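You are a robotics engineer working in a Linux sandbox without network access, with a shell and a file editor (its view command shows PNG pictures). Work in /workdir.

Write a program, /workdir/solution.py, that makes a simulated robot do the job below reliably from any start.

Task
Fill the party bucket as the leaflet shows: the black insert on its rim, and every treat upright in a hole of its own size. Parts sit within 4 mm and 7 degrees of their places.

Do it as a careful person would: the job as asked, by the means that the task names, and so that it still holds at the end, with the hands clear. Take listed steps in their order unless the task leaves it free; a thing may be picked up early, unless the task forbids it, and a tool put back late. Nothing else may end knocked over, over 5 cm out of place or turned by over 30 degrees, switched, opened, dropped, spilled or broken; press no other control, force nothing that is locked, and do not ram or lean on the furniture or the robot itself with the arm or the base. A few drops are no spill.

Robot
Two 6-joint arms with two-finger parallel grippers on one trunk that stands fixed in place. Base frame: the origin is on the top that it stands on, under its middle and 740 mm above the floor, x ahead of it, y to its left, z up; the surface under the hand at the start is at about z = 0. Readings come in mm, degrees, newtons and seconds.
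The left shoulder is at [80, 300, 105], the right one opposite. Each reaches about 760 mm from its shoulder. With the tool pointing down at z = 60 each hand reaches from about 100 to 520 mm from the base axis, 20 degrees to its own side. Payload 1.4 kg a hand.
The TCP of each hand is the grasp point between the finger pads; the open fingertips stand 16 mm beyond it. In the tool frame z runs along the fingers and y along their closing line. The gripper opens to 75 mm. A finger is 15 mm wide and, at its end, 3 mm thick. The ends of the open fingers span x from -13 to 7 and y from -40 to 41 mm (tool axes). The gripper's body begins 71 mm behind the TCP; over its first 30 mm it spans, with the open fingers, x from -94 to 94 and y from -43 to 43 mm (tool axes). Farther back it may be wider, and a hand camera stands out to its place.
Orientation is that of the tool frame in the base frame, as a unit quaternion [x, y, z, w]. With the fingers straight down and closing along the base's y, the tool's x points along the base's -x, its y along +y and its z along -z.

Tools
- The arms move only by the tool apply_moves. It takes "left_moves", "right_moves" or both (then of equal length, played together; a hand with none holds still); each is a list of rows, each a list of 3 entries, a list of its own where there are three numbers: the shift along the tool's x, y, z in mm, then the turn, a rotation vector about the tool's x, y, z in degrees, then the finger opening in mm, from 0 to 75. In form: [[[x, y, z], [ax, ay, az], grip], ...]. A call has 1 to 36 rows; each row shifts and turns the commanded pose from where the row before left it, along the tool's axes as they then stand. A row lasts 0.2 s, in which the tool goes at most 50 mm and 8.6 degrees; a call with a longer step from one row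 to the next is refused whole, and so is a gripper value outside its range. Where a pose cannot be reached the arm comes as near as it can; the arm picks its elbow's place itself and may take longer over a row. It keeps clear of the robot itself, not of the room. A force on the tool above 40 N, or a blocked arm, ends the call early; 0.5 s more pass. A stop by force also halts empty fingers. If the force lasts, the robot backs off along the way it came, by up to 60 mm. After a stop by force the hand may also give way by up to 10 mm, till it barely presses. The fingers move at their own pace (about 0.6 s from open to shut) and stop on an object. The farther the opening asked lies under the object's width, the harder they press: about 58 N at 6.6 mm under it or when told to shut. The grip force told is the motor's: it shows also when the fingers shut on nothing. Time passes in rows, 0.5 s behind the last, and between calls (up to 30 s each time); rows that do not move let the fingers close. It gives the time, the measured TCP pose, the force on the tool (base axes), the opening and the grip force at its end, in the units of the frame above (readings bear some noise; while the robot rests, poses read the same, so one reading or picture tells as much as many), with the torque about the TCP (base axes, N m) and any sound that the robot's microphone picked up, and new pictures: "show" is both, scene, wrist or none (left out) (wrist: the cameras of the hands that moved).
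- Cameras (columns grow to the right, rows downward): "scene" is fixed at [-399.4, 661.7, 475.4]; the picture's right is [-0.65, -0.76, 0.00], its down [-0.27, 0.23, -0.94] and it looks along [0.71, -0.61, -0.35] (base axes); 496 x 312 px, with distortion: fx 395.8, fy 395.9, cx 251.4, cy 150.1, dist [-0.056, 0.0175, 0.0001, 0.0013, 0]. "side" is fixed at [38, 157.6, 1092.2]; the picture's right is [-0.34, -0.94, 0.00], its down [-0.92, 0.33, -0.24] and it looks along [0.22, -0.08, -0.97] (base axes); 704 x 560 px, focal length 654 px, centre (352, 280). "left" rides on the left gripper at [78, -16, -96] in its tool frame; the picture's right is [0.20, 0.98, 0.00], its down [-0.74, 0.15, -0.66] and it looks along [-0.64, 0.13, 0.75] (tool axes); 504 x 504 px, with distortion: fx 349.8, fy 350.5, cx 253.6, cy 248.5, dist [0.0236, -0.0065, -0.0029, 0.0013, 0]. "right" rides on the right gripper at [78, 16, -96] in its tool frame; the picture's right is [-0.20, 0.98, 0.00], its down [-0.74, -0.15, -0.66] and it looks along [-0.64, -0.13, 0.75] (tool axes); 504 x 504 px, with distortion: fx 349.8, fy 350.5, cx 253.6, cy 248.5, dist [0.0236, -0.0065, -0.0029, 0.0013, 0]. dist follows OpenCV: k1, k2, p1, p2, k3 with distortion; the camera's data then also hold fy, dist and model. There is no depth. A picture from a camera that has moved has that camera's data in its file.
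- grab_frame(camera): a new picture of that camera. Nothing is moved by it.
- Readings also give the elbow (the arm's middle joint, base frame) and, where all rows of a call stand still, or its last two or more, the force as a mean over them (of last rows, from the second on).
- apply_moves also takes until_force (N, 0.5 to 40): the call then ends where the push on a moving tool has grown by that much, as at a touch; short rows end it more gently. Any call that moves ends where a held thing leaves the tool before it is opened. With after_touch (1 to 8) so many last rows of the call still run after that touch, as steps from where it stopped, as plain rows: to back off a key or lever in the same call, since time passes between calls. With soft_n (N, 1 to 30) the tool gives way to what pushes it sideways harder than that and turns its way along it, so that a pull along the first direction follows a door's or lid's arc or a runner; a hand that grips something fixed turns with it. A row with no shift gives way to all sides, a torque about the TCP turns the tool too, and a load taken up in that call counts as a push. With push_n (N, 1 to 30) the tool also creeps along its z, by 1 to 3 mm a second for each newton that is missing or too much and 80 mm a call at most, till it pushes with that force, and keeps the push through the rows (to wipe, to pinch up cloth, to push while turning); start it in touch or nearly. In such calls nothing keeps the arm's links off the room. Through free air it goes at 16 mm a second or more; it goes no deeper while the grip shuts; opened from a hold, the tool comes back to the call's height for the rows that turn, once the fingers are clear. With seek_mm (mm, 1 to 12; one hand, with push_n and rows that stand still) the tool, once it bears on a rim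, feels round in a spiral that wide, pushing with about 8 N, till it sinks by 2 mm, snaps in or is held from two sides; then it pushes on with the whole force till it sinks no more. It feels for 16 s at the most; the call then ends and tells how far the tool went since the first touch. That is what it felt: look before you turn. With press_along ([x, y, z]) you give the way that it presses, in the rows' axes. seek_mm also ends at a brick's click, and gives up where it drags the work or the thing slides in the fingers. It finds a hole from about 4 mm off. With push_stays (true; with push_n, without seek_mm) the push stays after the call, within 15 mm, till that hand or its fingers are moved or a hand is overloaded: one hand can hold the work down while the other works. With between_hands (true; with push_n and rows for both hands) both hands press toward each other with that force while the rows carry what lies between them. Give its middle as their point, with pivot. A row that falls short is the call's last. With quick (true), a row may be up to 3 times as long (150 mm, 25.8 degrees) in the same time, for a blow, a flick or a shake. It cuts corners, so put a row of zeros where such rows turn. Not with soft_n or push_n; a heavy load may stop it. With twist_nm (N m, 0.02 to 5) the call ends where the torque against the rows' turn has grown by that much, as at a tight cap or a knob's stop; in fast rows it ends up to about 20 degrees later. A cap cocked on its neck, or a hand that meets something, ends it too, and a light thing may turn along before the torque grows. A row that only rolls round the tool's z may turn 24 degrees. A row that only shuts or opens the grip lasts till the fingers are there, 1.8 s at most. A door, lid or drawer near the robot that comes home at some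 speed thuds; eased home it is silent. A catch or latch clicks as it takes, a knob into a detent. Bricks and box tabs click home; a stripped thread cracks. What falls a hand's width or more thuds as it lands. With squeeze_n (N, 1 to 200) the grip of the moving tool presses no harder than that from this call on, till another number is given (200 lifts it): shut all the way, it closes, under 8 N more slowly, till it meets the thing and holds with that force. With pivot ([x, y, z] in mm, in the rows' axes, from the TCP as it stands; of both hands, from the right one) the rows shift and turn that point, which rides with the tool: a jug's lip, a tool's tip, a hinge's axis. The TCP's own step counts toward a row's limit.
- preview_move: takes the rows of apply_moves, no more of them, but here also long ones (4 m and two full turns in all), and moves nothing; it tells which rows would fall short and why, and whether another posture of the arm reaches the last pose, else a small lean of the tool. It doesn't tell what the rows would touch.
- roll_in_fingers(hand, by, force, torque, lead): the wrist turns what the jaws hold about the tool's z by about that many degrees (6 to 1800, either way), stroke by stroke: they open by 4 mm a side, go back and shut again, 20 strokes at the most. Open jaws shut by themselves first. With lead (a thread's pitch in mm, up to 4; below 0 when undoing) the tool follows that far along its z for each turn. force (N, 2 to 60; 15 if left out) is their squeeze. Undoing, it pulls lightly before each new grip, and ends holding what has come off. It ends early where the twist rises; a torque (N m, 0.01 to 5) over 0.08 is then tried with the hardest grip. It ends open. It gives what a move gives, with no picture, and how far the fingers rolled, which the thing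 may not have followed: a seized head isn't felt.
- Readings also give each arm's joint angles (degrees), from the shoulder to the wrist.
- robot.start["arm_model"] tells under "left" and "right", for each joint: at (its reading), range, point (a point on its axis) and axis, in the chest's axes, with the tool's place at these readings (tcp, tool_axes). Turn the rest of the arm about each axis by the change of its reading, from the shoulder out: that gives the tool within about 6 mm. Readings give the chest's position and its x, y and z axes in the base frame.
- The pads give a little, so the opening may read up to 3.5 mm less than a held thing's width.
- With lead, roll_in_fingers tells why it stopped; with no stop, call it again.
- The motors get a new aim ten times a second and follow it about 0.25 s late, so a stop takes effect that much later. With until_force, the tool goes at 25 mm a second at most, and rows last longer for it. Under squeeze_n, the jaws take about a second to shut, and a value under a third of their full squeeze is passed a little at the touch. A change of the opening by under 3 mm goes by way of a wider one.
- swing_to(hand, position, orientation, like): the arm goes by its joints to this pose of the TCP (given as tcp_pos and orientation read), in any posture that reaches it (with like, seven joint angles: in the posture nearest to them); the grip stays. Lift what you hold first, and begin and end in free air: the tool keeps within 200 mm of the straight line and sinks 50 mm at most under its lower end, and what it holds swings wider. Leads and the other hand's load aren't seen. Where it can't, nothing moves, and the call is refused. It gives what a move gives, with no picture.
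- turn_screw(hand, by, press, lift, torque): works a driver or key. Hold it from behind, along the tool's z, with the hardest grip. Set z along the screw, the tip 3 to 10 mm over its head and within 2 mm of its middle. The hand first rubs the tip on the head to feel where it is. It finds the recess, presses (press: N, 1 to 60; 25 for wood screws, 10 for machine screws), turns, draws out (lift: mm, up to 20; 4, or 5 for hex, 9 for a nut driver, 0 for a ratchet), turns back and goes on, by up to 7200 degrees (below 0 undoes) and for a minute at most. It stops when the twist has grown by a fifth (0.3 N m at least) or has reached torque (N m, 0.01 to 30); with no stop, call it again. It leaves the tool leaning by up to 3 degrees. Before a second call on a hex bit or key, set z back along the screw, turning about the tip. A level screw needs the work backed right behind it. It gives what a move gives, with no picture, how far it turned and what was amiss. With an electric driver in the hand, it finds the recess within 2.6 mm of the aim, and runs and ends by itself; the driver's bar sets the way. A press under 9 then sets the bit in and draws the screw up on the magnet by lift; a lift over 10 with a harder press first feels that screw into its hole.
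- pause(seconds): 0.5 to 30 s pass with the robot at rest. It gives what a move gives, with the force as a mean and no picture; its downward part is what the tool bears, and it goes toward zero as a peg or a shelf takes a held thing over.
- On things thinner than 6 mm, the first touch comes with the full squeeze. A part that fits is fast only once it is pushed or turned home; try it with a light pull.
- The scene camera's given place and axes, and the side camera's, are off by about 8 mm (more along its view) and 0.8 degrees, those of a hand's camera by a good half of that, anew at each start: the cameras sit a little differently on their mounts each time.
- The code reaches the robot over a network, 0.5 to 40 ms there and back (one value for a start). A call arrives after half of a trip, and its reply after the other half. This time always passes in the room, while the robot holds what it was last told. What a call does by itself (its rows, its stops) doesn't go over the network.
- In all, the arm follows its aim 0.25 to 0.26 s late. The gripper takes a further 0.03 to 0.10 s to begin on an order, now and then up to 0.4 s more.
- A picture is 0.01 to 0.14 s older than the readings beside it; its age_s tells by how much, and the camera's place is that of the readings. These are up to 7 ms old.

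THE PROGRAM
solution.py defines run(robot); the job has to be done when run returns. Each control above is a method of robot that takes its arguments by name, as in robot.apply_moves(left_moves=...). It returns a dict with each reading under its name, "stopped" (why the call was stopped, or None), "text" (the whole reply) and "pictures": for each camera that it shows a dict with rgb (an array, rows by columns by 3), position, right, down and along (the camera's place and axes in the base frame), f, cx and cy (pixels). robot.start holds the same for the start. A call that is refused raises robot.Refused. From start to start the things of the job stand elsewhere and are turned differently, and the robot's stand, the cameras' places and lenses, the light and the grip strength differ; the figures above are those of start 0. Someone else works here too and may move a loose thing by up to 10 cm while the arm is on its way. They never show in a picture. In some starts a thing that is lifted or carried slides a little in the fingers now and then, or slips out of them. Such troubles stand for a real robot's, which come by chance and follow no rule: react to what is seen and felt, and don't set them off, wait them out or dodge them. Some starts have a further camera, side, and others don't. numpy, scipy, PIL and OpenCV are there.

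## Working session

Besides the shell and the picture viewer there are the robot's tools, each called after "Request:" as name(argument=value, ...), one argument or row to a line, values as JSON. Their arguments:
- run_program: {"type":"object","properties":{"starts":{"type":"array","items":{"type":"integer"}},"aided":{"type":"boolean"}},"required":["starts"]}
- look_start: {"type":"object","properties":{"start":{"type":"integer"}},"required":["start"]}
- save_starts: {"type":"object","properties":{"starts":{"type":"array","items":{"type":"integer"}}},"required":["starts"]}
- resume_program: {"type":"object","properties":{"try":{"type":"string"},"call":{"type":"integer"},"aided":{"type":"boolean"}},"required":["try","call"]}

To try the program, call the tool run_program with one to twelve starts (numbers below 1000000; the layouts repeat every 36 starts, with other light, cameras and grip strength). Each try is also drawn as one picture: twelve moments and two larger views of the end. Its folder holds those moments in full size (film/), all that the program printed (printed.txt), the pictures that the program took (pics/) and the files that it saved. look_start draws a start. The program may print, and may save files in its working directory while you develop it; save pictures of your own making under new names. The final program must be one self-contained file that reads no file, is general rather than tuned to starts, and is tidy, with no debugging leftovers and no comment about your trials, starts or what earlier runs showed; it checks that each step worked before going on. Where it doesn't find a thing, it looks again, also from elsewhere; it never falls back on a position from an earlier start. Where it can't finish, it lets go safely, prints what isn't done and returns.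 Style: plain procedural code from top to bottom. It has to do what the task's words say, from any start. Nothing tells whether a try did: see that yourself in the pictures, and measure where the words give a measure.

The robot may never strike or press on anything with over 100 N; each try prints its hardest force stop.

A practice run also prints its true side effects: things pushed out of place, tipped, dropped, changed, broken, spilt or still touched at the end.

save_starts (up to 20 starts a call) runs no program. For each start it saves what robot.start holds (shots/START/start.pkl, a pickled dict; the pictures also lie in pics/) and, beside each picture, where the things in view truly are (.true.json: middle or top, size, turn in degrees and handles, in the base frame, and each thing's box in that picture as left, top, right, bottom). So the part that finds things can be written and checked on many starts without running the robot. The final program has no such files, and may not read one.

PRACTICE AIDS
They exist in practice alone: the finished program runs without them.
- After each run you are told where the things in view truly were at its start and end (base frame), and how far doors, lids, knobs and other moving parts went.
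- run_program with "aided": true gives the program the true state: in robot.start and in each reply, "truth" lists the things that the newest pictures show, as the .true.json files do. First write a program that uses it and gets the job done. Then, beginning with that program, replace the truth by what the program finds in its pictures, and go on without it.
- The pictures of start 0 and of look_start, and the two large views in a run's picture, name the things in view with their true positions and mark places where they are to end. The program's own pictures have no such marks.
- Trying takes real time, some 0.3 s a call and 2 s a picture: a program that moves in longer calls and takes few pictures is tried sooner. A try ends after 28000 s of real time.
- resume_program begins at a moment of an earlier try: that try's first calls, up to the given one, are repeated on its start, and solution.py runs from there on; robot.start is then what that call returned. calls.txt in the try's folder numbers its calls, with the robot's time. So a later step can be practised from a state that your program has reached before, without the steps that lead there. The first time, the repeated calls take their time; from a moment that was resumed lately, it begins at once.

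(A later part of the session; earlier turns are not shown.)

```bash
cd /workdir && wc -l src/*.py && cat src/a_head.py src/b_shapes.py
```

```text
  104 src/a_head.py
  104 src/b_shapes.py
  394 src/c_filter.py
  225 src/d_search.py
  242 src/e_motion.py
  121 src/f_look.py
  112 src/g_plan.py
  263 src/h_task.py
 1565 total
"""Fill the party bucket: the insert on its rim, then lollipops, sweet tubes and bubble tubes.

Everything is found with the hand cameras. The outlines of simple shapes are fitted to the pictures,
and one Kalman filter keeps the poses of the things together with the errors of both arms.
Lengths are in mm, angles in degrees, poses are 4 x 4 matrices.
"""
import functools
import heapq
import itertools
from collections import Counter
from types import SimpleNamespace

import cv2
import numpy as np
from numpy.lib.stride_tricks import sliding_window_view
from scipy.spatial.transform import Rotation

inv = np.linalg.inv
norm = np.linalg.norm


# ---------------------------------------------------------------- poses and arms

BASES = {"left": np.array([60.0, 300.0, 0.0]), "right": np.array([60.0, -300.0, 0.0])}
# Each joint: its offset from the joint before, its axis, and its angle at a reading of zero.
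JOINTS = [((0, 0, 0), (0, 0, 1), 0), ((20, 0, 105), (0, 1, 0), 0), ((0, 0, 264), (0, 1, 0), -90),
          ((245, 0, 60), (0, 1, 0), -90), ((0, 0, -74), (1, 0, 0), 0), ((0, 0, 0), (0, 0, 1), 0)]
JOINT_RANGE = np.array([[-148, -44, 22, -88, -88, -118], [148, 118, 175, 88, 88, 118]])
WRIST = np.array([-44.0, 0.0, -166.3])  # the wrist's centre in the tool frame


def frame(position=(0, 0, 0), turn=(0, 0, 0)):
    """Poses from positions and rotation vectors; either may be a stack."""
    position, turn = np.broadcast_arrays(np.asarray(position, float), np.asarray(turn, float))
    pose = np.zeros(position.shape[:-1] + (4, 4))
    pose[..., :3, :3] = Rotation.from_rotvec(np.radians(turn).reshape(-1, 3)).as_matrix().reshape(turn.shape + (3,))
    pose[..., :3, 3] = position
    pose[..., 3, 3] = 1
    return pose


def turn_of(pose):
    flat = Rotation.from_matrix(pose[..., :3, :3].reshape(-1, 3, 3)).as_rotvec()
    return np.degrees(flat).reshape(pose.shape[:-2] + (3,))


def spin(angle, axis=(0, 0, 1)):
    return frame(turn=np.multiply.outer(angle, axis))


def raised(pose, height):
    return frame(np.multiply.outer(height, (0, 0, 1))) @ pose


def moved(pose, points):
    return points @ pose[..., :3, :3].swapaxes(-1, -2) + pose[..., None, :3, 3]


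def leaning(lean):
    """The tool pointing down and leaning towards +x, with its camera on the underside."""
    return spin(180 - np.asarray(lean, float), (0, 1, 0))


def arm_frames(side, joints):
    """The frames of the six joints and, last, of the tool."""
    frames = [frame(BASES[side])]
    for k, (offset, axis, zero) in enumerate(JOINTS):
        frames.append(frames[-1] @ frame(offset, np.multiply.outer(joints[..., k] + zero, axis)))
    return frames[1:] + [frames[-1] @ frame(WRIST, (0, 180, 0))]


def arm_joints(side, tool):
    """The joint angles for tool poses; beyond the arm's length the elbow leaves its range."""
    wrist = moved(tool, WRIST[None])[..., 0, :] - BASES[side]
    x, y, z = (tool[..., :3, k] for k in range(3))
    base = np.arctan2(wrist[..., 1], wrist[..., 0])
    cos, sin = np.cos(base), np.sin(base)
    sway = np.arcsin(np.clip(z[..., 1] * cos - z[..., 0] * sin, -1, 1))
    pitch = np.arctan2(z[..., 0] * cos + z[..., 1] * sin, -z[..., 2])
    ahead = np.stack([np.cos(pitch) * cos, np.cos(pitch) * sin, np.sin(pitch)], -1)
    roll = np.arctan2(-(ahead * y).sum(-1), -(ahead * x).sum(-1))
    out = np.hypot(wrist[..., 0], wrist[..., 1]) - 20 - 74 * np.sin(pitch)
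    up = wrist[..., 2] - 105 + 74 * np.cos(pitch)
    upper, fore = 264, np.hypot(245, 60)
    bend = np.arccos(np.clip((out**2 + up**2 - upper**2 - fore**2) / (2 * upper * fore), -1, 1))
    shoulder = np.arctan2(out, up) - np.arctan2(fore * np.sin(bend), upper + fore * np.cos(bend))
    elbow = bend + np.arctan2(60, 245)
    return np.degrees(np.stack([base, shoulder, elbow, np.pi - pitch - shoulder - elbow, sway, roll], -1))


def apart(one, other):
    """Distance and angle between poses."""
    step = inv(one) @ other
    return norm(step[..., :3, 3], axis=-1), norm(turn_of(step), axis=-1)


def sweep(side, start, end, shift, turn):
    """The tool poses while the joints turn evenly from start to end, at most this shift and turn apart."""
    tools = arm_frames(side, np.linspace(start, end, 9))[-1]
    distances, angles = apart(tools[:-1], tools[1:])
    count = 2 + int(8 * max(distances.max() / shift, angles.max() / turn))
    return arm_frames(side, np.linspace(start, end, count))[-1]


# ---------------------------------------------------------------- shapes

# A colour is told by a mix of the logarithms of red, green and blue that is higher on it than around it.
# Pale parts are told by differing from what is beside them, a stick by differing from both its sides,
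# and the bucket's white trim only where the bucket lies behind it.
COLOURS = {"dark": (-0.33, -0.33, -0.33), "red": (1.2, -1.2, 0), "orange": (0.8, -0.3, -0.5), "yellow": (0.4, 0.4, -0.8),
           "purple": (0.3, -1, 0.7), "green": (-0.6, 1.2, -0.6), "trim": (-0.5, 0.5, 0.5),
           "pale": (0, 0, 0), "stick": (0, 0, 0)}
BUCKET_RADIUS, BUCKET_HEIGHT = 87.0, 144.0
INSERT_RADIUS, INSERT_HEIGHT, KNOB_RADIUS = 89.0, 49.0, 10.0
PLATE_TOP, PLUG_HEIGHT, HOLE_FLOOR, CHAMFER = 27.5, 24.5, 5.0, 2.0
INSERT_SEAT = BUCKET_HEIGHT - PLUG_HEIGHT
STICK_RADIUS = 1.85
BLOCK_SIZE, BLOCK_FLOOR = np.array([220.0, 175.0, 26.0]), 5.0

# The treats in the leaflet's order. ring, angle, bore: their holes in the insert; row: their row in the block;
# middle: the height of the middle of their coloured part; slope: how far they rise when lying.
TREATS = {
    "lollipop": SimpleNamespace(ring=29.0, angle=45, bore=2.5, row=64.0, middle=86.4, slope=7.5),
    "sweet tube": SimpleNamespace(ring=60.0, angle=0, bore=12.75, row=0.0, middle=39.5, slope=0),
    "bubble tube": SimpleNamespace(ring=62.0, angle=45, bore=8.75, row=-64.0, middle=31.4, slope=0),
}
# The height at which a thing is gripped, and its width there.
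GRIP_HEIGHT = {"insert": 44.0, "lollipop": 86.4, "sweet tube": 73.0, "bubble tube": 69.0}
GRIP_WIDTH = {"insert": 20.0, "lollipop": 26.5, "sweet tube": 25.0, "bubble tube": 17.0}
GRIP_POINT = np.array([-2.0, 0.0, 4.0])  # where that lies in the tool frame
INSERT_HOLES = {kind: [spin(treat.angle + 90 * k) @ frame((treat.ring, 0, HOLE_FLOOR)) for k in range(4)]
                for kind, treat in TREATS.items()}
BLOCK_HOLES = {kind: [frame((58 * (k - 1.5), treat.row, BLOCK_FLOOR)) for k in range(4)]
               for kind, treat in TREATS.items()}


def circle(radius, height, centre=(0, 0), count=48):
    angle = np.linspace(0, 2 * np.pi, count, endpoint=False)
    return np.column_stack([centre[0] + radius * np.cos(angle), centre[1] + radius * np.sin(angle),
                            np.full(count, height)])


def convex(colour, points, cone=None, mouth=None):
    """A convex part. Its outline is looked for if it has a colour; its cone hides what lies behind it."""
    return SimpleNamespace(colour=colour, points=np.array(points, float), cone=cone, mouth=mouth)


def lathe(colour, profile, centre=(0, 0)):
    """A part turned about the z axis, from (radius, height) pairs going up."""
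    count = 120 if profile[0][0] > 40 else 36
    points = np.vstack([circle(radius, height, centre, count) for radius, height in profile])
    wide = [(radius, height) for radius, height in profile if radius > 0.75 * max(profile)[0]]
    return convex(colour, points, (*centre, *wide[0], *wide[-1]))


def hole(kind, place):
    bore, centre = TREATS[kind].bore, place[:2, 3]
    return convex("dark", circle(bore, PLATE_TOP - CHAMFER, centre), mouth=circle(bore + CHAMFER, PLATE_TOP, centre))


def box(low, high, counts=(2, 2, 2)):
    return np.stack(np.meshgrid(*map(np.linspace, low, high, counts)), -1).reshape(-1, 3)


SHAPES = {
    "bucket": [lathe("trim", [(86, 140.4), (BUCKET_RADIUS, 142), (86, BUCKET_HEIGHT)]), lathe("red", [(71.9, 29), (84, 141)]),
               lathe(None, [(68.3, 0), (71.7, 28.5)])],
    "insert": [lathe("dark", [(78, 0), (81, PLUG_HEIGHT)]),
               lathe("dark", [(INSERT_RADIUS, PLUG_HEIGHT), (INSERT_RADIUS, PLATE_TOP)]),
               lathe(None, [(KNOB_RADIUS, PLATE_TOP), (KNOB_RADIUS, INSERT_HEIGHT)])]
              + [hole(kind, place) for kind in TREATS for place in INSERT_HOLES[kind]],
    "block": [convex("red", box(BLOCK_SIZE * (-0.5, -0.5, 0), BLOCK_SIZE * (0.5, 0.5, 1)))]
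             + [lathe(None, [(20, 0), (20, BLOCK_SIZE[2])], place[:2, 3]) for kind in TREATS for place in BLOCK_HOLES[kind]],
    "lollipop": [lathe("stick", [(STICK_RADIUS, 0.5), (STICK_RADIUS, 76)]), lathe("pale", [(1.6, 0), (STICK_RADIUS, 0.5)]),
                 lathe("orange", [(13.1 * np.cos(a) ** 0.73, 86.4 + 11.5 * np.sign(a) * np.abs(np.sin(a)) ** 0.73)
                                  for a in np.radians(np.arange(-84, 85, 12))])],
    "sweet tube": [lathe("purple", [(12, 0), (12, 67.3)]), lathe("yellow", [(12.5, 67.3), (12.5, 78), (11.5, 79)])],
    "bubble tube": [lathe("green", [(8, 0), (8, 62.8)]), lathe("pale", [(8.5, 62.8), (8.5, 74), (7.5, 75)])],
}

# For keeping clear: half lengths in x and y, radius, bottom, top, and the rounding of the edges.
SOLIDS = {
    "bucket": [(0, 0, BUCKET_RADIUS, 0, BUCKET_HEIGHT, 0)],
    "insert": [(0, 0, INSERT_RADIUS, 0, PLATE_TOP, 0), (0, 0, KNOB_RADIUS, 0, INSERT_HEIGHT, 0)],
    "block": [(*BLOCK_SIZE[:2] / 2, 0, 0, BLOCK_SIZE[2], 0)],
    "lollipop": [(0, 0, 13.5, 0, 99, 9)],
    "sweet tube": [(0, 0, 12.5, 0, 79, 1)],
    "bubble tube": [(0, 0, 8.5, 0, 75, 1)],
}

# The edge of the +y finger as its hand's camera sees it, with the gripper shut.
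FINGER_EDGE = np.array([[-47.35, 2.07, -30.72], [-7.12, -0.18, 14.27], [5.88, 0.44, 16.45], [5.58, 2.89, 14.67],
                        [5.74, 7.55, -11.82], [5.64, 22.97, -48.51]])


def gripper_pieces(side, gap):
    """Points over the convex pieces of a hand, in its tool frame: two fingers, the body, the rest."""
    finger = []
    for z in (16, 11, 6, 1, -4, -9, -14, -20, -27, -35, -45, -56):
        back, thick = -7 - 0.89 * (16 - z), np.interp(z, [-56, -12, 16], [27, 7.6, 3])
        finger.append(box((back, gap / 2, z), (6, gap / 2 + thick, z), (2 + int((6 - back) / 16), 2, 1)))
    finger, half = np.vstack(finger), max(43, gap / 2 + 28)
    camera = np.array([86, -17 if side == "left" else 17, -105])
    rest = [box(camera - 15, camera + 15, (3, 3, 3)), box((10, 0, -112), (50, 0, -112), (3, 1, 1)),
            circle(40, -150, WRIST, 8), circle(40, -200, WRIST, 8)]
    return [finger, finger * (1, -1, 1), box((-94, -half, -85), (6, half, -54), (5, 5, 2)), np.vstack(rest)]
```

```bash
cd /workdir && cat src/c_filter.py src/d_search.py
```

```text
# ---------------------------------------------------------------- what is known

# The filter's state: for each arm its joint offsets (6), the shift of its base (3) and the shift and turn
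# of its camera (6); for each thing a shift and a turn (6) from its nominal pose.
ARM_STATE = {"left": 0, "right": 15}
ARM_SPREAD = np.array([1, 1, 1, 3, 3, 3, 10, 10, 10, 3.2, 3.2, 5.5, 0.4, 0.4, 0.4])
# Spreads of a thing's pose along and about its own axes.
ON_TABLE = (40, 40, 0.2, 0.1, 0.1, 10)
IN_HOLE = (0.6, 0.6, 0.4, 1.3, 1.3, 0)
ON_RIM = (1.5, 1.5, 2, 1, 1, 1)
LYING = (4, 8, 8, 10, 6, 0)
IN_FINGERS = (1.5, 0.4, 1.5, 1.5, 3, 1)
SLID = (3, 3, 6, 5, 5, 3)
LET_GO = (0.8, 0.8, 3, 2, 2, 0)
DRIFT = (0.1, 0.1, 0.02, 0.02, 0.02, 0.05)
WOBBLE = (0.1, 0.1, 0.05, 0.3, 0.3, 0)
CREEP = (0.3, 0.1, 0.5, 0.3, 0.8, 0.3)
NUDGED = (1.5, 1.5, 0, 0, 0, 1)
ROUGHNESS = {"bucket": 7, "block": 2, "lollipop": 3, "sweet tube": 2, "bubble tube": 2}  # how loosely a shape follows its thing


UNSEEN = SimpleNamespace(count=0, share=0.0, hole_count=0, holes=0.0)


class Trouble(Exception):
    """A step cannot be done; the text says why."""


def new_job(robot):
    job = SimpleNamespace(robot=robot, tool={}, gap={}, grip={}, mount={}, looked={}, width={}, things=[],
                          setbacks=0, given_up=[], taken_at=None, inspected=False, failed=Counter(), random=np.random.default_rng(0))
    take_readings(job, robot.start)
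    for side in BASES:
        job.mount[side] = inv(job.tool[side]) @ camera_reading(robot.start["pictures"][side])
        job.looked[side] = arm_joints(side, job.tool[side])
        job.grip[side] = 75.0
        job.width[side] = max(400.0, abs(job.tool[side][1, 3]) + 70)
    for kind in ["bucket", "insert", "block"] + [kind for kind in TREATS for _ in range(4)]:
        at = 30 + 6 * len(job.things)
        job.things.append(SimpleNamespace(state=slice(at, at + 6), kind=kind, parent=None, nominal=None, hole=None, lost=True, seen=UNSEEN))
    job.bucket, job.insert, job.block, *job.treats = job.things
    job.state = np.zeros(30 + 6 * len(job.things))
    job.covariance = np.diag(np.r_[ARM_SPREAD, ARM_SPREAD, np.zeros(6 * len(job.things))] ** 2)
    for k, treat in enumerate(job.treats):
        seat(job, treat, job.block, k % 4)
    return job


def take_readings(job, reply):
    for side in BASES:
        turn = np.degrees(Rotation.from_quat(reply[side + "_orientation"]).as_rotvec())
        job.tool[side] = frame(reply[side + "_tcp_pos"], turn)
        job.gap[side] = reply[side + "_finger_gap"]
    return reply


def camera_reading(picture):
    axes = np.column_stack([picture["right"], picture["down"], picture["along"]])
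    return frame(picture["position"], np.degrees(Rotation.from_matrix(axes).as_rotvec()))


def loosen(job, thing, spread, pivot=0.0):
    """Allow for a thing having moved by about the spread. It tilts about the pivot's height."""
    lever = np.diag(np.array(spread, float))
    lever[0, 4], lever[1, 3] = -pivot * np.radians(spread[4]), pivot * np.radians(spread[3])
    job.covariance[thing.state, thing.state] += lever @ lever.T


def doubt_arms(job):
    """Allow for the errors of the arms having been misjudged."""
    for first in ARM_STATE.values():
        errors = first + np.arange(9)
        job.covariance[errors, errors] += (0.3 * ARM_SPREAD[:9]) ** 2


def assume(job, thing, parent, nominal, spread, pivot=0.0):
    """Start a thing's estimate afresh, on a parent: a thing, a side, or None for the table."""
    thing.parent, thing.nominal, thing.hole, thing.lost = parent, nominal, None, False
    job.state[thing.state] = job.covariance[thing.state] = job.covariance[:, thing.state] = 0
    loosen(job, thing, spread, pivot)


def holes_of(holder, kind):
    return (INSERT_HOLES if holder.kind == "insert" else BLOCK_HOLES)[kind]


def seat(job, treat, holder, number, spread=IN_HOLE):
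    assume(job, treat, holder, holes_of(holder, treat.kind)[number], spread)
    treat.hole = number


def root_of(thing):
    """The thing on the table or in a hand that carries this one."""
    return root_of(thing.parent) if isinstance(thing.parent, SimpleNamespace) else thing


def riders(job, thing):
    """A thing and all that rests on it."""
    return [thing] + [rider for other in job.things if other.parent is thing for rider in riders(job, other)]


def level_at(job, place):
    """The height of the surface at a place: the top of the insert, of the block, or the table."""
    on_insert, on_block = (inv(pose_of(job, holder))[:2] @ (*place[:2], 0, 1) for holder in (job.insert, job.block))
    if norm(on_insert) < INSERT_RADIUS:
        return INSERT_SEAT + PLATE_TOP
    return BLOCK_SIZE[2] * (np.abs(on_block) < BLOCK_SIZE[:2] / 2).all()


def known(thing):
    return not root_of(thing).lost


def was_seen(thing):
    return root_of(thing).nominal is not None


def tool_pose(job, side, state=None):
    """Where the tool truly is."""
    errors = (job.state if state is None else state)[..., ARM_STATE[side]:]
    return frame(errors[..., 6:9]) @ arm_frames(side, arm_joints(side, job.tool[side]) + errors[..., :6])[-1]


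def joints_for(job, side, tool):
    """The joint readings at which the tool truly has this pose."""
    errors = job.state[ARM_STATE[side]:]
    return arm_joints(side, frame(-errors[6:9]) @ tool) - errors[:6]


def mount_pose(job, side, state=None):
    errors = (job.state if state is None else state)[..., ARM_STATE[side]:]
    return job.mount[side] @ frame(errors[..., 9:12], errors[..., 12:15])


def camera_pose(job, side, state=None):
    return tool_pose(job, side, state) @ mount_pose(job, side, state)


def poses(job, state=None):
    """The pose of both tools, under their sides, and the latest known pose of each thing, under its id."""
    state = job.state if state is None else state
    found = {side: tool_pose(job, side, state) for side in BASES}
    for thing in filter(was_seen, job.things):
        errors = state[..., thing.state]
        parent = thing.parent if isinstance(thing.parent, str) else id(thing.parent)
        found[id(thing)] = found.get(parent, np.eye(4)) @ thing.nominal @ frame(errors[..., :3], errors[..., 3:])
    return found


def pose_of(job, thing):
    return poses(job)[id(thing)]


def forget(job, thing):
    """Count a thing as lost. Its last pose is kept only to begin the search there and to keep clear of it."""
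    pose = pose_of(job, thing)
    assume(job, thing, None, raised(pose, -pose[2, 3]), np.zeros(6))
    thing.lost = True


# ---------------------------------------------------------------- seeing

def develop(job, side, picture):
    """A hand camera's picture, ready for measuring."""
    job.tool[side] = camera_reading(picture) @ inv(job.mount[side])
    joints = arm_joints(side, job.tool[side])
    errors, turned = ARM_STATE[side] + np.arange(9), np.abs(joints - job.looked[side])
    play_and_sag = np.minimum(0.01 + turned, 0.1) + np.minimum(0.006 * turned, 0.25)
    job.covariance[errors, errors] += np.r_[play_and_sag, np.full(3, 4 * play_and_sag.mean())] ** 2
    job.looked[side] = joints
    rgb = cv2.GaussianBlur(picture["rgb"].astype(np.float32), (0, 0), 0.6)
    shot = SimpleNamespace(side=side, lens=picture, rgb=rgb, logs=np.log(rgb + 12), hidden=np.zeros(rgb.shape[:2], np.uint8))
    for hand in BASES:
        for piece in gripper_pieces(hand, job.gap[hand])[:3 if hand == side else 4]:
            points = moved(inv(camera_pose(job, side)) @ tool_pose(job, hand), piece)
            if hand == side or points[:, 2].min() > 5:
                hide(shot, points)
    shot.soft = cv2.GaussianBlur(shot.logs, (0, 0), 2)
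    return shot


def hide(shot, points):
    """Leave a convex piece, given in the camera's frame, out of all measuring."""
    flat = points[:, :2] / np.maximum(points[:, 2:], 5) * shot.lens["f"] + (shot.lens["cx"], shot.lens["cy"])
    hull = cv2.convexHull(np.rint(flat).astype(np.int32))
    cv2.fillConvexPoly(shot.hidden, hull, 1)
    cv2.polylines(shot.hidden, [hull], True, 1, 7)


def project(shot, points):
    """Pixels of points in the camera's frame; those far out of view land far outside the picture."""
    lens = shot.lens
    k1, k2, p1, p2, k3 = lens.get("dist", np.zeros(5))
    x, y = (np.clip(points[..., k] / np.maximum(points[..., 2], 1e-3), -1.2, 1.2) for k in range(2))
    square = x * x + y * y
    gain = 1 + square * (k1 + square * (k2 + square * k3))
    return np.stack([lens["cx"] + lens["f"] * (x * gain + 2 * p1 * x * y + p2 * (square + 2 * x * x)),
                     lens["cy"] + lens.get("fy", lens["f"]) * (y * gain + 2 * p2 * x * y + p1 * (square + 2 * y * y))], -1)


def sample(image, pixels):
    """The image at a two-dimensional array of pixel positions."""
    if not pixels.size:
        return np.zeros(pixels.shape[:2] + image.shape[2:])
    return cv2.remap(image, pixels.astype(np.float32), None, cv2.INTER_LINEAR, borderMode=cv2.BORDER_REPLICATE)


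def in_picture(shot, pixels):
    return ((pixels > 3) & (pixels < np.array(shot.hidden.shape[::-1]) - 4)).all(-1)


def rim_of(part, eye):
    """The closed line of a part's points that makes its outline for this eye, clockwise in the picture."""
    points = part.points
    if part.colour == "stick":
        return points[[0, -1]] * (0, 0, 1)
    if part.mouth is not None:
        sight = eye - points
        behind_lip = (sight[:, :2] * (part.mouth - points)[:, :2]).sum(1) > sight[:, 2] * CHAMFER
        points = np.where(behind_lip[:, None], part.mouth, points)
    ahead = points.mean(0) - eye
    right = np.cross(ahead, (0.01, 0.02, 1))
    sight = (points - eye) @ np.column_stack([right, np.cross(ahead, right) / norm(ahead), ahead])
    corners = cv2.convexHull((sight[:, :2] / np.maximum(sight[:, 2:], 1)).astype(np.float32), returnPoints=False)[:, 0]
    return points[np.r_[corners, corners[0]]]


def along(line, spacing):
    """Evenly spread points on a line, and its direction at them."""
    run = np.r_[0, np.cumsum(norm(np.diff(line, axis=0), axis=1))]
    count = max(int(run[-1] / spacing), 10)
    at = (np.arange(count)[:, None] + (0.3, 0.5, 0.7)) * run[-1] / count
    points = np.stack([np.interp(at, run, line[:, k]) for k in range(3)], -1)
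    return points[:, 1], points[:, 2] - points[:, 0]


def behind_cones(points, eye, cones):
    """For each point and cone, whether the cone lies between the point and the eye."""
    x, y, low_radius, low, high_radius, high = np.array(cones, float).T
    start, sight = points[:, None], (eye - points)[:, None] + 1e-6
    ends = np.sort([(low + 0.2 - start[..., 2]) / sight[..., 2], (high - 0.2 - start[..., 2]) / sight[..., 2]], axis=0)
    first, last = np.maximum(ends[0], 0), np.minimum(ends[1], 1)
    slope = (high_radius - low_radius) / (high - low)
    dx, dy, radius = start[..., 0] - x, start[..., 1] - y, low_radius - 0.1 + slope * (start[..., 2] - low)
    a = sight[..., 0] ** 2 + sight[..., 1] ** 2 - (slope * sight[..., 2]) ** 2
    b = dx * sight[..., 0] + dy * sight[..., 1] - radius * slope * sight[..., 2]
    tries = np.array([first, last, np.clip(-b / a, first, last)])
    return (first < last) & ((a * tries + 2 * b) * tries + dx * dx + dy * dy < radius * radius).any(0)


def edges_of(shot, parts, pose, spacing):
    """Points on the outlines of parts, so many pixels apart, for a pose in the camera's frame."""
    eye = inv(pose)[:3, 3]
    spacing *= norm(eye - parts[0].points.mean(0)) / shot.lens["f"]
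    lines = [(k, *along(rim_of(part, eye), spacing)) for k, part in enumerate(parts) if part.colour]
    owner = np.concatenate([np.full(len(points), k) for k, points, _ in lines])
    points, ways = (np.vstack([line[k] for line in lines]) for k in (1, 2))
    is_hole = np.array([part.mouth is not None for part in parts])[owner]
    lifted = np.where(is_hole[:, None], points * (1, 1, 0) + (0, 0, PLATE_TOP), points)
    solids = [k for k, part in enumerate(parts) if part.cone]
    cones = [parts[k].cone for k in solids]
    keys = np.array([COLOURS.get(part.colour, (0, 0, 0)) for part in parts], np.float32)
    colours = keys[owner]
    others = owner[:, None] != solids
    backed = behind_cones(3 * points - 2 * eye, eye, cones) & others & ~is_hole[:, None]
    alike = (colours[:, None] == keys[solids]).all(-1)
    shown = ~(behind_cones(lifted, eye, cones) & others | backed & alike).any(1)
    shown &= backed.any(1) | (colours != COLOURS["trim"]).any(1)
    is_stick = np.array([part.colour == "stick" for part in parts])[owner]
    return only(SimpleNamespace(points=points, lifted=lifted, ways=ways, colours=colours, is_hole=is_hole, is_stick=is_stick), shown)


def only(edges, keep):
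    return SimpleNamespace(**{name: values[keep] for name, values in vars(edges).items()})


def pixels_and_normals(shot, edges, pose):
    pixels = project(shot, moved(pose, edges.points))
    way = project(shot, moved(pose, edges.points + 0.1 * edges.ways)) - pixels
    return pixels, way[:, ::-1] * (1, -1) / (norm(way, axis=1, keepdims=True) + 1e-9)


def visible_edges(job, shot, thing, seen_as):
    """The outline of a thing, less what the hand and the other things hide. seen_as: poses in the camera's frame."""
    pose = seen_as[id(thing)]
    edges = edges_of(shot, SHAPES[thing.kind], pose, 4)
    pixels = project(shot, moved(pose, edges.points))
    edges = only(edges, in_picture(shot, pixels) & (sample(shot.hidden, pixels[None])[0] == 0))
    for other in filter(known, job.things):
        if other is not thing and len(edges.points):
            back = inv(seen_as[id(other)])
            cones = [part.cone for part in SHAPES[other.kind] if part.cone]
            edges = only(edges, ~behind_cones(moved(back @ pose, edges.lifted), back[:3, 3], cones).any(1))
    return edges


def finger_edges(job, shot):
    line = FINGER_EDGE + (0, job.gap[shot.side] / 2, 0)
    points, ways = (np.vstack(pair) for pair in zip(along(line, 2), along(line[::-1] * (1, -1, 1), 2)))
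    edges = SimpleNamespace(points=points, ways=ways, colours=np.tile(np.float32(COLOURS["dark"]), (len(points), 1)),
                            is_hole=np.zeros(len(points), bool), is_stick=np.zeros(len(points), bool))
    return only(edges, in_picture(shot, project(shot, moved(inv(mount_pose(job, shot.side)), points))))


def measure_stick(shot, pixels, normals, reach, radius):
    """Like measure, for points on the axis of a stick with this radius in pixels."""
    steps = np.arange(-2 * reach, 2 * reach + 1) / 2

    def strip(shifts):
        lines = [pixels[:, None] + (steps + shift)[:, None] * normals[:, None] + k * normals[:, None, ::-1] * (1, -1)
                 for shift in shifts for k in (-1.5, 0, 1.5)]
        return sum(sample(shot.logs, line) for line in lines) / len(lines)

    middle, flank = strip(radius * np.array([-0.6, 0, 0.6])), radius + np.array([0.8, 1.8])
    ridge = np.sqrt(np.maximum(((middle - strip(flank)) * (middle - strip(-flank))).sum(-1), 0))
    peak = (np.sqrt(ridge) / (1 + 0.5 * (steps / reach) ** 2)).argmax(1)
    weights = ridge ** 4 * np.exp(-0.5 * ((steps - steps[peak, None]) / 1.5) ** 2) + 1e-12
< truncated lines 318-361 >
...ngers else visible_edges(job, shot, thing, seen_as)
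            edges = only(outlines[id(thing)], holes | ~outlines[id(thing)].is_hole)
            thing.seen = UNSEEN
            if len(edges.points) < 8:
                continue
            blur = 2 if thing.kind == "bucket" else 0  # its gloss softens its outline
            offsets, strength = measure(shot, edges, stack[0], reach + blur)
            good = (strength > 0) & (np.abs(offsets) < 1.3 + blur)
            rim, holes_seen = good[~edges.is_hole], good[edges.is_hole]
            thing.seen = SimpleNamespace(count=len(good), share=rim.sum() / max(len(rim), 1),
                                         hole_count=len(holes_seen), holes=holes_seen.sum() / max(len(holes_seen), 1))
            # The thing's own pose in this picture, with the width of its edges as a seventh unknown ...
            pixels, normals = pixels_and_normals(shot, edges, stack[0])
            slopes = ((project(shot, moved(stack[0] @ small, edges.points)) - pixels) * normals).sum(-1) / 0.01
            slopes = np.vstack([slopes, ~edges.is_stick])
            weighted = slopes * strength / (1 + (2 * offsets / (reach + blur)) ** 2) ** 2 / (0.35 * (reach + blur)) ** 2
            soften = inv(np.eye(7) + weighted @ slopes.T @ floor * ROUGHNESS.get(thing.kind, 1) ** 2)
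            # ... and how that pose depends on the state.
            change = inv(stack[0]) @ stack[1:]
            link = np.column_stack([change[:, :3, 3], turn_of(change), np.zeros(size)]) / 0.01
            information += link @ soften @ weighted @ slopes.T @ link.T
            pull += link @ soften @ weighted @ offsets
        gain = inv(np.eye(size) + information @ job.covariance)
        force = gain @ (pull + information @ (state - job.state))
        state = job.state + job.covariance @ force
    covariance = job.covariance @ gain
    return SimpleNamespace(state=state, covariance=(covariance + covariance.T) / 2,
                           surprise=float(np.sqrt(abs(force @ job.covariance @ force))))


def adopt(job, result):
    job.state, job.covariance = result.state, result.covariance


# ---------------------------------------------------------------- searching a picture

FAR = (30, 30, 20, 14, 9, 5, 3)  # how far from its guess, in pixels, an edge is looked for in each round
CELL, TILE = 5, 20  # the search grid's step in mm, and the cells that share one outline


def contrast(shot, to_camera, kind, pose, shifts=np.zeros((1, 3))):
    """How well the picture shows such a thing at the pose moved by each shift, from -1 to 1."""
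    pose = to_camera @ pose
    if pose[2, 3] < 60 or norm(pose[:2, 3]) > pose[2, 3] + 100:
        return np.zeros(len(shifts))
    edges = edges_of(shot, [part for part in SHAPES[kind] if part.mouth is None], pose, 10)
    edges = only(edges, edges.colours.any(1))
    step = pixels_and_normals(shot, edges, pose)[1] * (5 if kind in TREATS else 11) * shot.lens["f"] / norm(pose[:3, 3])
    pixels = project(shot, moved(pose, edges.points) + (shifts @ to_camera[:3, :3].T)[:, None])
    fall = ((sample(shot.soft, pixels - step) - sample(shot.soft, pixels + step)) * edges.colours).sum(-1)
    shown = in_picture(shot, pixels) & (sample(shot.hidden, pixels) == 0)
    return (np.clip(fall / 0.3, -1, 1) * shown).sum(1) / max(len(edges.points), 1)


def contrast_map(shot, to_camera, kind, pose, corner, tiles):
    """The contrast over a square grid of places on the table, indexed by x and y."""
    steps = CELL * (np.arange(TILE) - TILE // 2)
    shifts = np.stack(np.meshgrid(steps, steps, [0], indexing="ij"), -1).reshape(-1, 3)
    middles = CELL * (TILE * np.arange(tiles) + TILE // 2)
    return np.block([[contrast(shot, to_camera, kind, frame((corner[0] + x, corner[1] + y, 0)) @ pose, shifts).reshape(TILE, TILE)
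                      for y in middles] for x in middles])


def best_places(scores, turns, corner, count):
    """The best distinct poses, with their scores, from one map for each of the turns."""
    scores, places = np.array(scores), []
    for _ in range(count):
        k, i, j = np.unravel_index(scores.argmax(), scores.shape)
        places.append((scores[k, i, j], frame((corner[0] + CELL * i, corner[1] + CELL * j, 0)) @ turns[k]))
        scores[apart(turns[k], turns)[1] < 14, max(i - 5, 0):i + 6, max(j - 5, 0):j + 6] = -1
    return places


def guesses(job, shot, thing, centre, tiles):
    """Where the bucket, the insert or the block may stand near the centre, the likeliest first."""
    to_camera, corner = inv(camera_pose(job, shot.side)), np.asarray(centre)[:2] - CELL * TILE * tiles / 2
    if thing is job.block:
        treats = riders(job, thing)[1:]
        maps = {kind: np.pad(contrast_map(shot, to_camera, kind, frame((0, 0, BLOCK_FLOOR)), corner, tiles), 30)
                for kind in {treat.kind for treat in treats}}
        turns, size = spin(np.arange(0, 360, 3.0)), TILE * tiles
        scores = np.zeros((len(turns), size, size))
        for treat in treats:
            for k, (i, j) in enumerate(np.rint((turns @ treat.nominal)[:, :2, 3] / CELL).astype(int) + 30):
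                scores[k] += maps[treat.kind][i:i + size, j:j + size] / len(treats)
        places = [((score + contrast(shot, to_camera, "block", pose)[0]) / 2, pose)
                  for score, pose in best_places(scores, turns, corner, 40)]
    else:
        parts = [(thing.kind, np.eye(4))]
        if job.insert.parent is thing:
            parts.append(("insert", job.insert.nominal))
        scores = np.mean([contrast_map(shot, to_camera, kind, pose, corner, tiles) for kind, pose in parts], axis=0)
        places = best_places([scores], spin([0.0]), corner, 3)
    return [pose for score, pose in sorted(places, key=lambda place: -place[0])[:3] if score > 0.15]


def best_turn(job, shot, state):
    """The turn of the insert, but for quarter turns, at which its holes and its treats agree best with the picture."""
    to_camera, pose = inv(camera_pose(job, shot.side, state)), poses(job, state)[id(job.insert)]
    treats = riders(job, job.insert)[1:]
    turns, scores = np.arange(0, 360 if treats else 90, 2.0), []
    for turned in pose @ spin(turns):
        edges = edges_of(shot, SHAPES["insert"], to_camera @ turned, 4)
        edges = only(edges, edges.is_hole)
        pixels, normals = pixels_and_normals(shot, edges, to_camera @ turned)
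        inside, outside = sample(shot.logs, np.stack([pixels - 2.5 * normals, pixels + 2.5 * normals]))
        shown = in_picture(shot, pixels) & (sample(shot.hidden, pixels[None])[0] == 0)
        score = (np.clip((outside - inside).mean(1) / 0.2, -1, 1) * shown).mean()
        scores.append(score + sum(contrast(shot, to_camera, treat.kind, turned @ treat.nominal)[0] for treat in treats) / 4)
    return turns[np.argmax(scores)]


def snapshot(job):
    return job.state.copy(), job.covariance.copy(), [dict(vars(thing)) for thing in job.things]


def restore(job, saved):
    job.state, job.covariance = saved[0].copy(), saved[1].copy()
    for thing, fields in zip(job.things, saved[2]):
        vars(thing).update(fields)


def agrees(things):
    """Whether the latest fit showed the things, taken together, where it put them."""
    counts = np.array([thing.seen.count * (3 if thing.kind in TREATS else 1) for thing in things])
    share = np.average([thing.seen.share for thing in things], weights=[thing.seen.count + 1e-6 for thing in things])
    holes = [thing.seen.holes for thing in things if thing.kind == "insert" and thing.seen.hole_count > 40]
    return counts.sum() > 60 and share > (0.4 if things[0].kind in TREATS else 0.55) and min(holes, default=1) > 0.4


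def evidence(things):
    """How much the latest fit speaks for the things being there."""
    return sum(thing.seen.count * (thing.seen.share - 0.5) for thing in things)


def locate(job, shot, thing, centre, tiles):
    """Search a picture for the bucket, the insert or the block, and keep the best that is found."""
    saved, things, finds = snapshot(job), riders(job, thing), []
    before = pose_of(job, thing) if was_seen(thing) else None
    for guess in guesses(job, shot, thing, centre, tiles):
        assume(job, thing, None, guess, ON_TABLE)
        start = fit(job, shot, [each for each in things if each.kind not in TREATS or thing is job.block], FAR, holes=False).state
        place = poses(job, start)[id(thing)]
        place = frame(place[:3, 3] * (1, 1, 0), turn_of(place) * (0, 0, 1))
        if thing is job.block:
            turns = np.array([0, 180])
        else:
            turns = best_turn(job, shot, start) + np.arange(0, 360, 90) if job.insert in things else np.zeros(1)
        start[thing.state] = 0
        for pose in place @ spin(turns):
            assume(job, thing, None, pose, ON_TABLE)
            result = fit(job, shot, things, start=start)
            if agrees(things) and result.surprise < 8:
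                adopt(job, result)
                finds.append((evidence(things) - (0 if before is None else apart(before, pose)[1] / 6), snapshot(job)))
            restore(job, saved)
        if finds:
            restore(job, max(finds, key=lambda find: find[0])[1])
            across = moved(pose_of(job, thing), SHAPES[thing.kind][0].points)[:, 1]
            job.width = {"left": max(job.width["left"], across.max()), "right": max(job.width["right"], -across.min())}
            return True
    return False


def locate_on_rim(job, shot):
    """Search a picture for the insert where it may have fallen into its place."""
    saved = snapshot(job)
    assume(job, job.insert, job.bucket, frame((0, 0, INSERT_SEAT)), ON_RIM)
    if not (locate(job, shot, job.bucket, pose_of(job, job.bucket)[:3, 3], 2) and agrees([job.insert])):
        restore(job, saved)


def lying_guesses(job, shot, treat, centre):
    """Where a treat may lie on the table, the block or the insert, as poses of the middle of its coloured part."""
    to_camera, kind, places = inv(camera_pose(job, shot.side)), TREATS[treat.kind], []
    shot = SimpleNamespace(**{**vars(shot), "hidden": shot.hidden.copy()})
    for other in filter(known, job.treats):
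        for part in SHAPES[other.kind] if other.kind == treat.kind else ():
            points = moved(to_camera @ pose_of(job, other), part.points)
            if points[:, 2].min() > 5:
                hide(shot, points)
    turns = spin(np.arange(0, 360, 15.0) if kind.slope == 0 else np.zeros(1)) @ spin(90 - kind.slope, (0, 1, 0))
    for middle, tiles in ((centre, 5), (pose_of(job, job.block)[:2, 3], 3), (pose_of(job, job.insert)[:2, 3], 2)):
        level, corner = level_at(job, middle) * (tiles < 5), np.asarray(middle) - CELL * TILE * tiles / 2
        poses_here = raised(turns, level + GRIP_WIDTH[treat.kind] / 2)
        scores = [contrast_map(shot, to_camera, treat.kind, pose @ frame((0, 0, -kind.middle)), corner, tiles) for pose in poses_here]
        places += [(score, pose) for score, pose in best_places(scores, poses_here, corner, 6) if level_at(job, pose[:, 3]) == level]
    return [pose for score, pose in sorted(places, key=lambda place: -place[0])[:4] if score > 0.2]


def best_direction(job, shot, treat, pose):
    """The pose of a lying treat, turned about the middle of its coloured part till its whole outline fits best."""
    to_camera, pivot = inv(camera_pose(job, shot.side)), frame(pose[:3] @ (0, 0, TREATS[treat.kind].middle, 1))
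    turned, scores = pivot @ spin(np.arange(0, 360, 5.0)) @ inv(pivot) @ pose, []
    for seen_as in to_camera @ turned:
        edges = edges_of(shot, SHAPES[treat.kind], seen_as, 4)
        pixels = project(shot, moved(seen_as, edges.points))
        shown = in_picture(shot, pixels) & (sample(shot.hidden, pixels[None])[0] == 0)
        scores.append((measure(shot, edges, seen_as, 4)[1] * shown).mean())
    return turned[np.argmax(scores)]


def locate_treat(job, shot, treat, centre):
    """Search a picture for a dropped treat, in the free holes and lying about, and keep the best that is found."""
    saved, finds = snapshot(job), []

    def weigh(reaches):
        result = fit(job, shot, [treat], reaches)
        if treat.seen.count > 25 and treat.seen.share > 0.6 and result.surprise < 5:
            adopt(job, result)
            finds.append((evidence([treat]) * (1 if treat.hole is None else 1.3), snapshot(job)))
        restore(job, saved)

    for holder, number in itertools.product((job.insert, job.block), range(4)):
        if not any(other.parent is holder and other.hole == number and other.kind == treat.kind for other in job.treats):
            seat(job, treat, holder, number, LET_GO)
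            weigh((9, 5, 3, 2, 2))
    for guess in lying_guesses(job, shot, treat, centre):
        assume(job, treat, None, guess @ frame((0, 0, -TREATS[treat.kind].middle)), LYING, TREATS[treat.kind].middle)
        pose = poses(job, fit(job, shot, [treat], (9, 5, 3)).state)[id(treat)]
        assume(job, treat, None, best_direction(job, shot, treat, pose), LYING, TREATS[treat.kind].middle)
        weigh((9, 5, 3, 2, 2))
    if finds:
        restore(job, max(finds, key=lambda find: find[0])[1])


def catch(job, shot, things):
    """Try many states that the filter allows, for things that aren't seen near their expected place."""
    states = job.random.multivariate_normal(job.state, 2 * job.covariance, 600, check_valid="ignore", method="eigh")
    camera, expected, drawn = camera_pose(job, shot.side), poses(job), poses(job, states)
    back = camera @ inv(camera_pose(job, shot.side, states))
    scores = sum(contrast(shot, inv(camera), thing.kind, expected[id(thing)], (back @ drawn[id(thing)] - expected[id(thing)])[:, :3, 3])
                 for thing in things)
    result = fit(job, shot, things, FAR[1:] + (2, 2), states[scores.argmax()])
    if agrees(things) and result.surprise < 8:
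        adopt(job, result)
    else:
        fit(job, shot, things, (2,))


def observe(job, shot):
    """Improve the estimate by a picture, leaving out what doesn't agree with it."""
    for thing in filter(known, job.things):
        if thing.parent in ("left", "right"):
            loosen(job, thing, CREEP, GRIP_HEIGHT[thing.kind])
        else:
            loosen(job, thing, WOBBLE if thing.kind in TREATS else DRIFT)
    groups = [riders(job, thing) for thing in filter(known, job.things) if thing is root_of(thing)]
    trusted, doubted = groups, []
    while trusted:
        result = fit(job, shot, sum(trusted, []))
        wrong = [group for group in trusted if any(thing.seen.count for thing in group) and not agrees(group)]
        if not wrong:
            adopt(job, result)
            break
        trusted, doubted = [group for group in trusted if not any(group is each for each in wrong)], doubted + wrong
    for group in doubted:
        if group[0].parent != shot.side and sum(thing.seen.count for thing in group) > 20:
            catch(job, shot, group)
```

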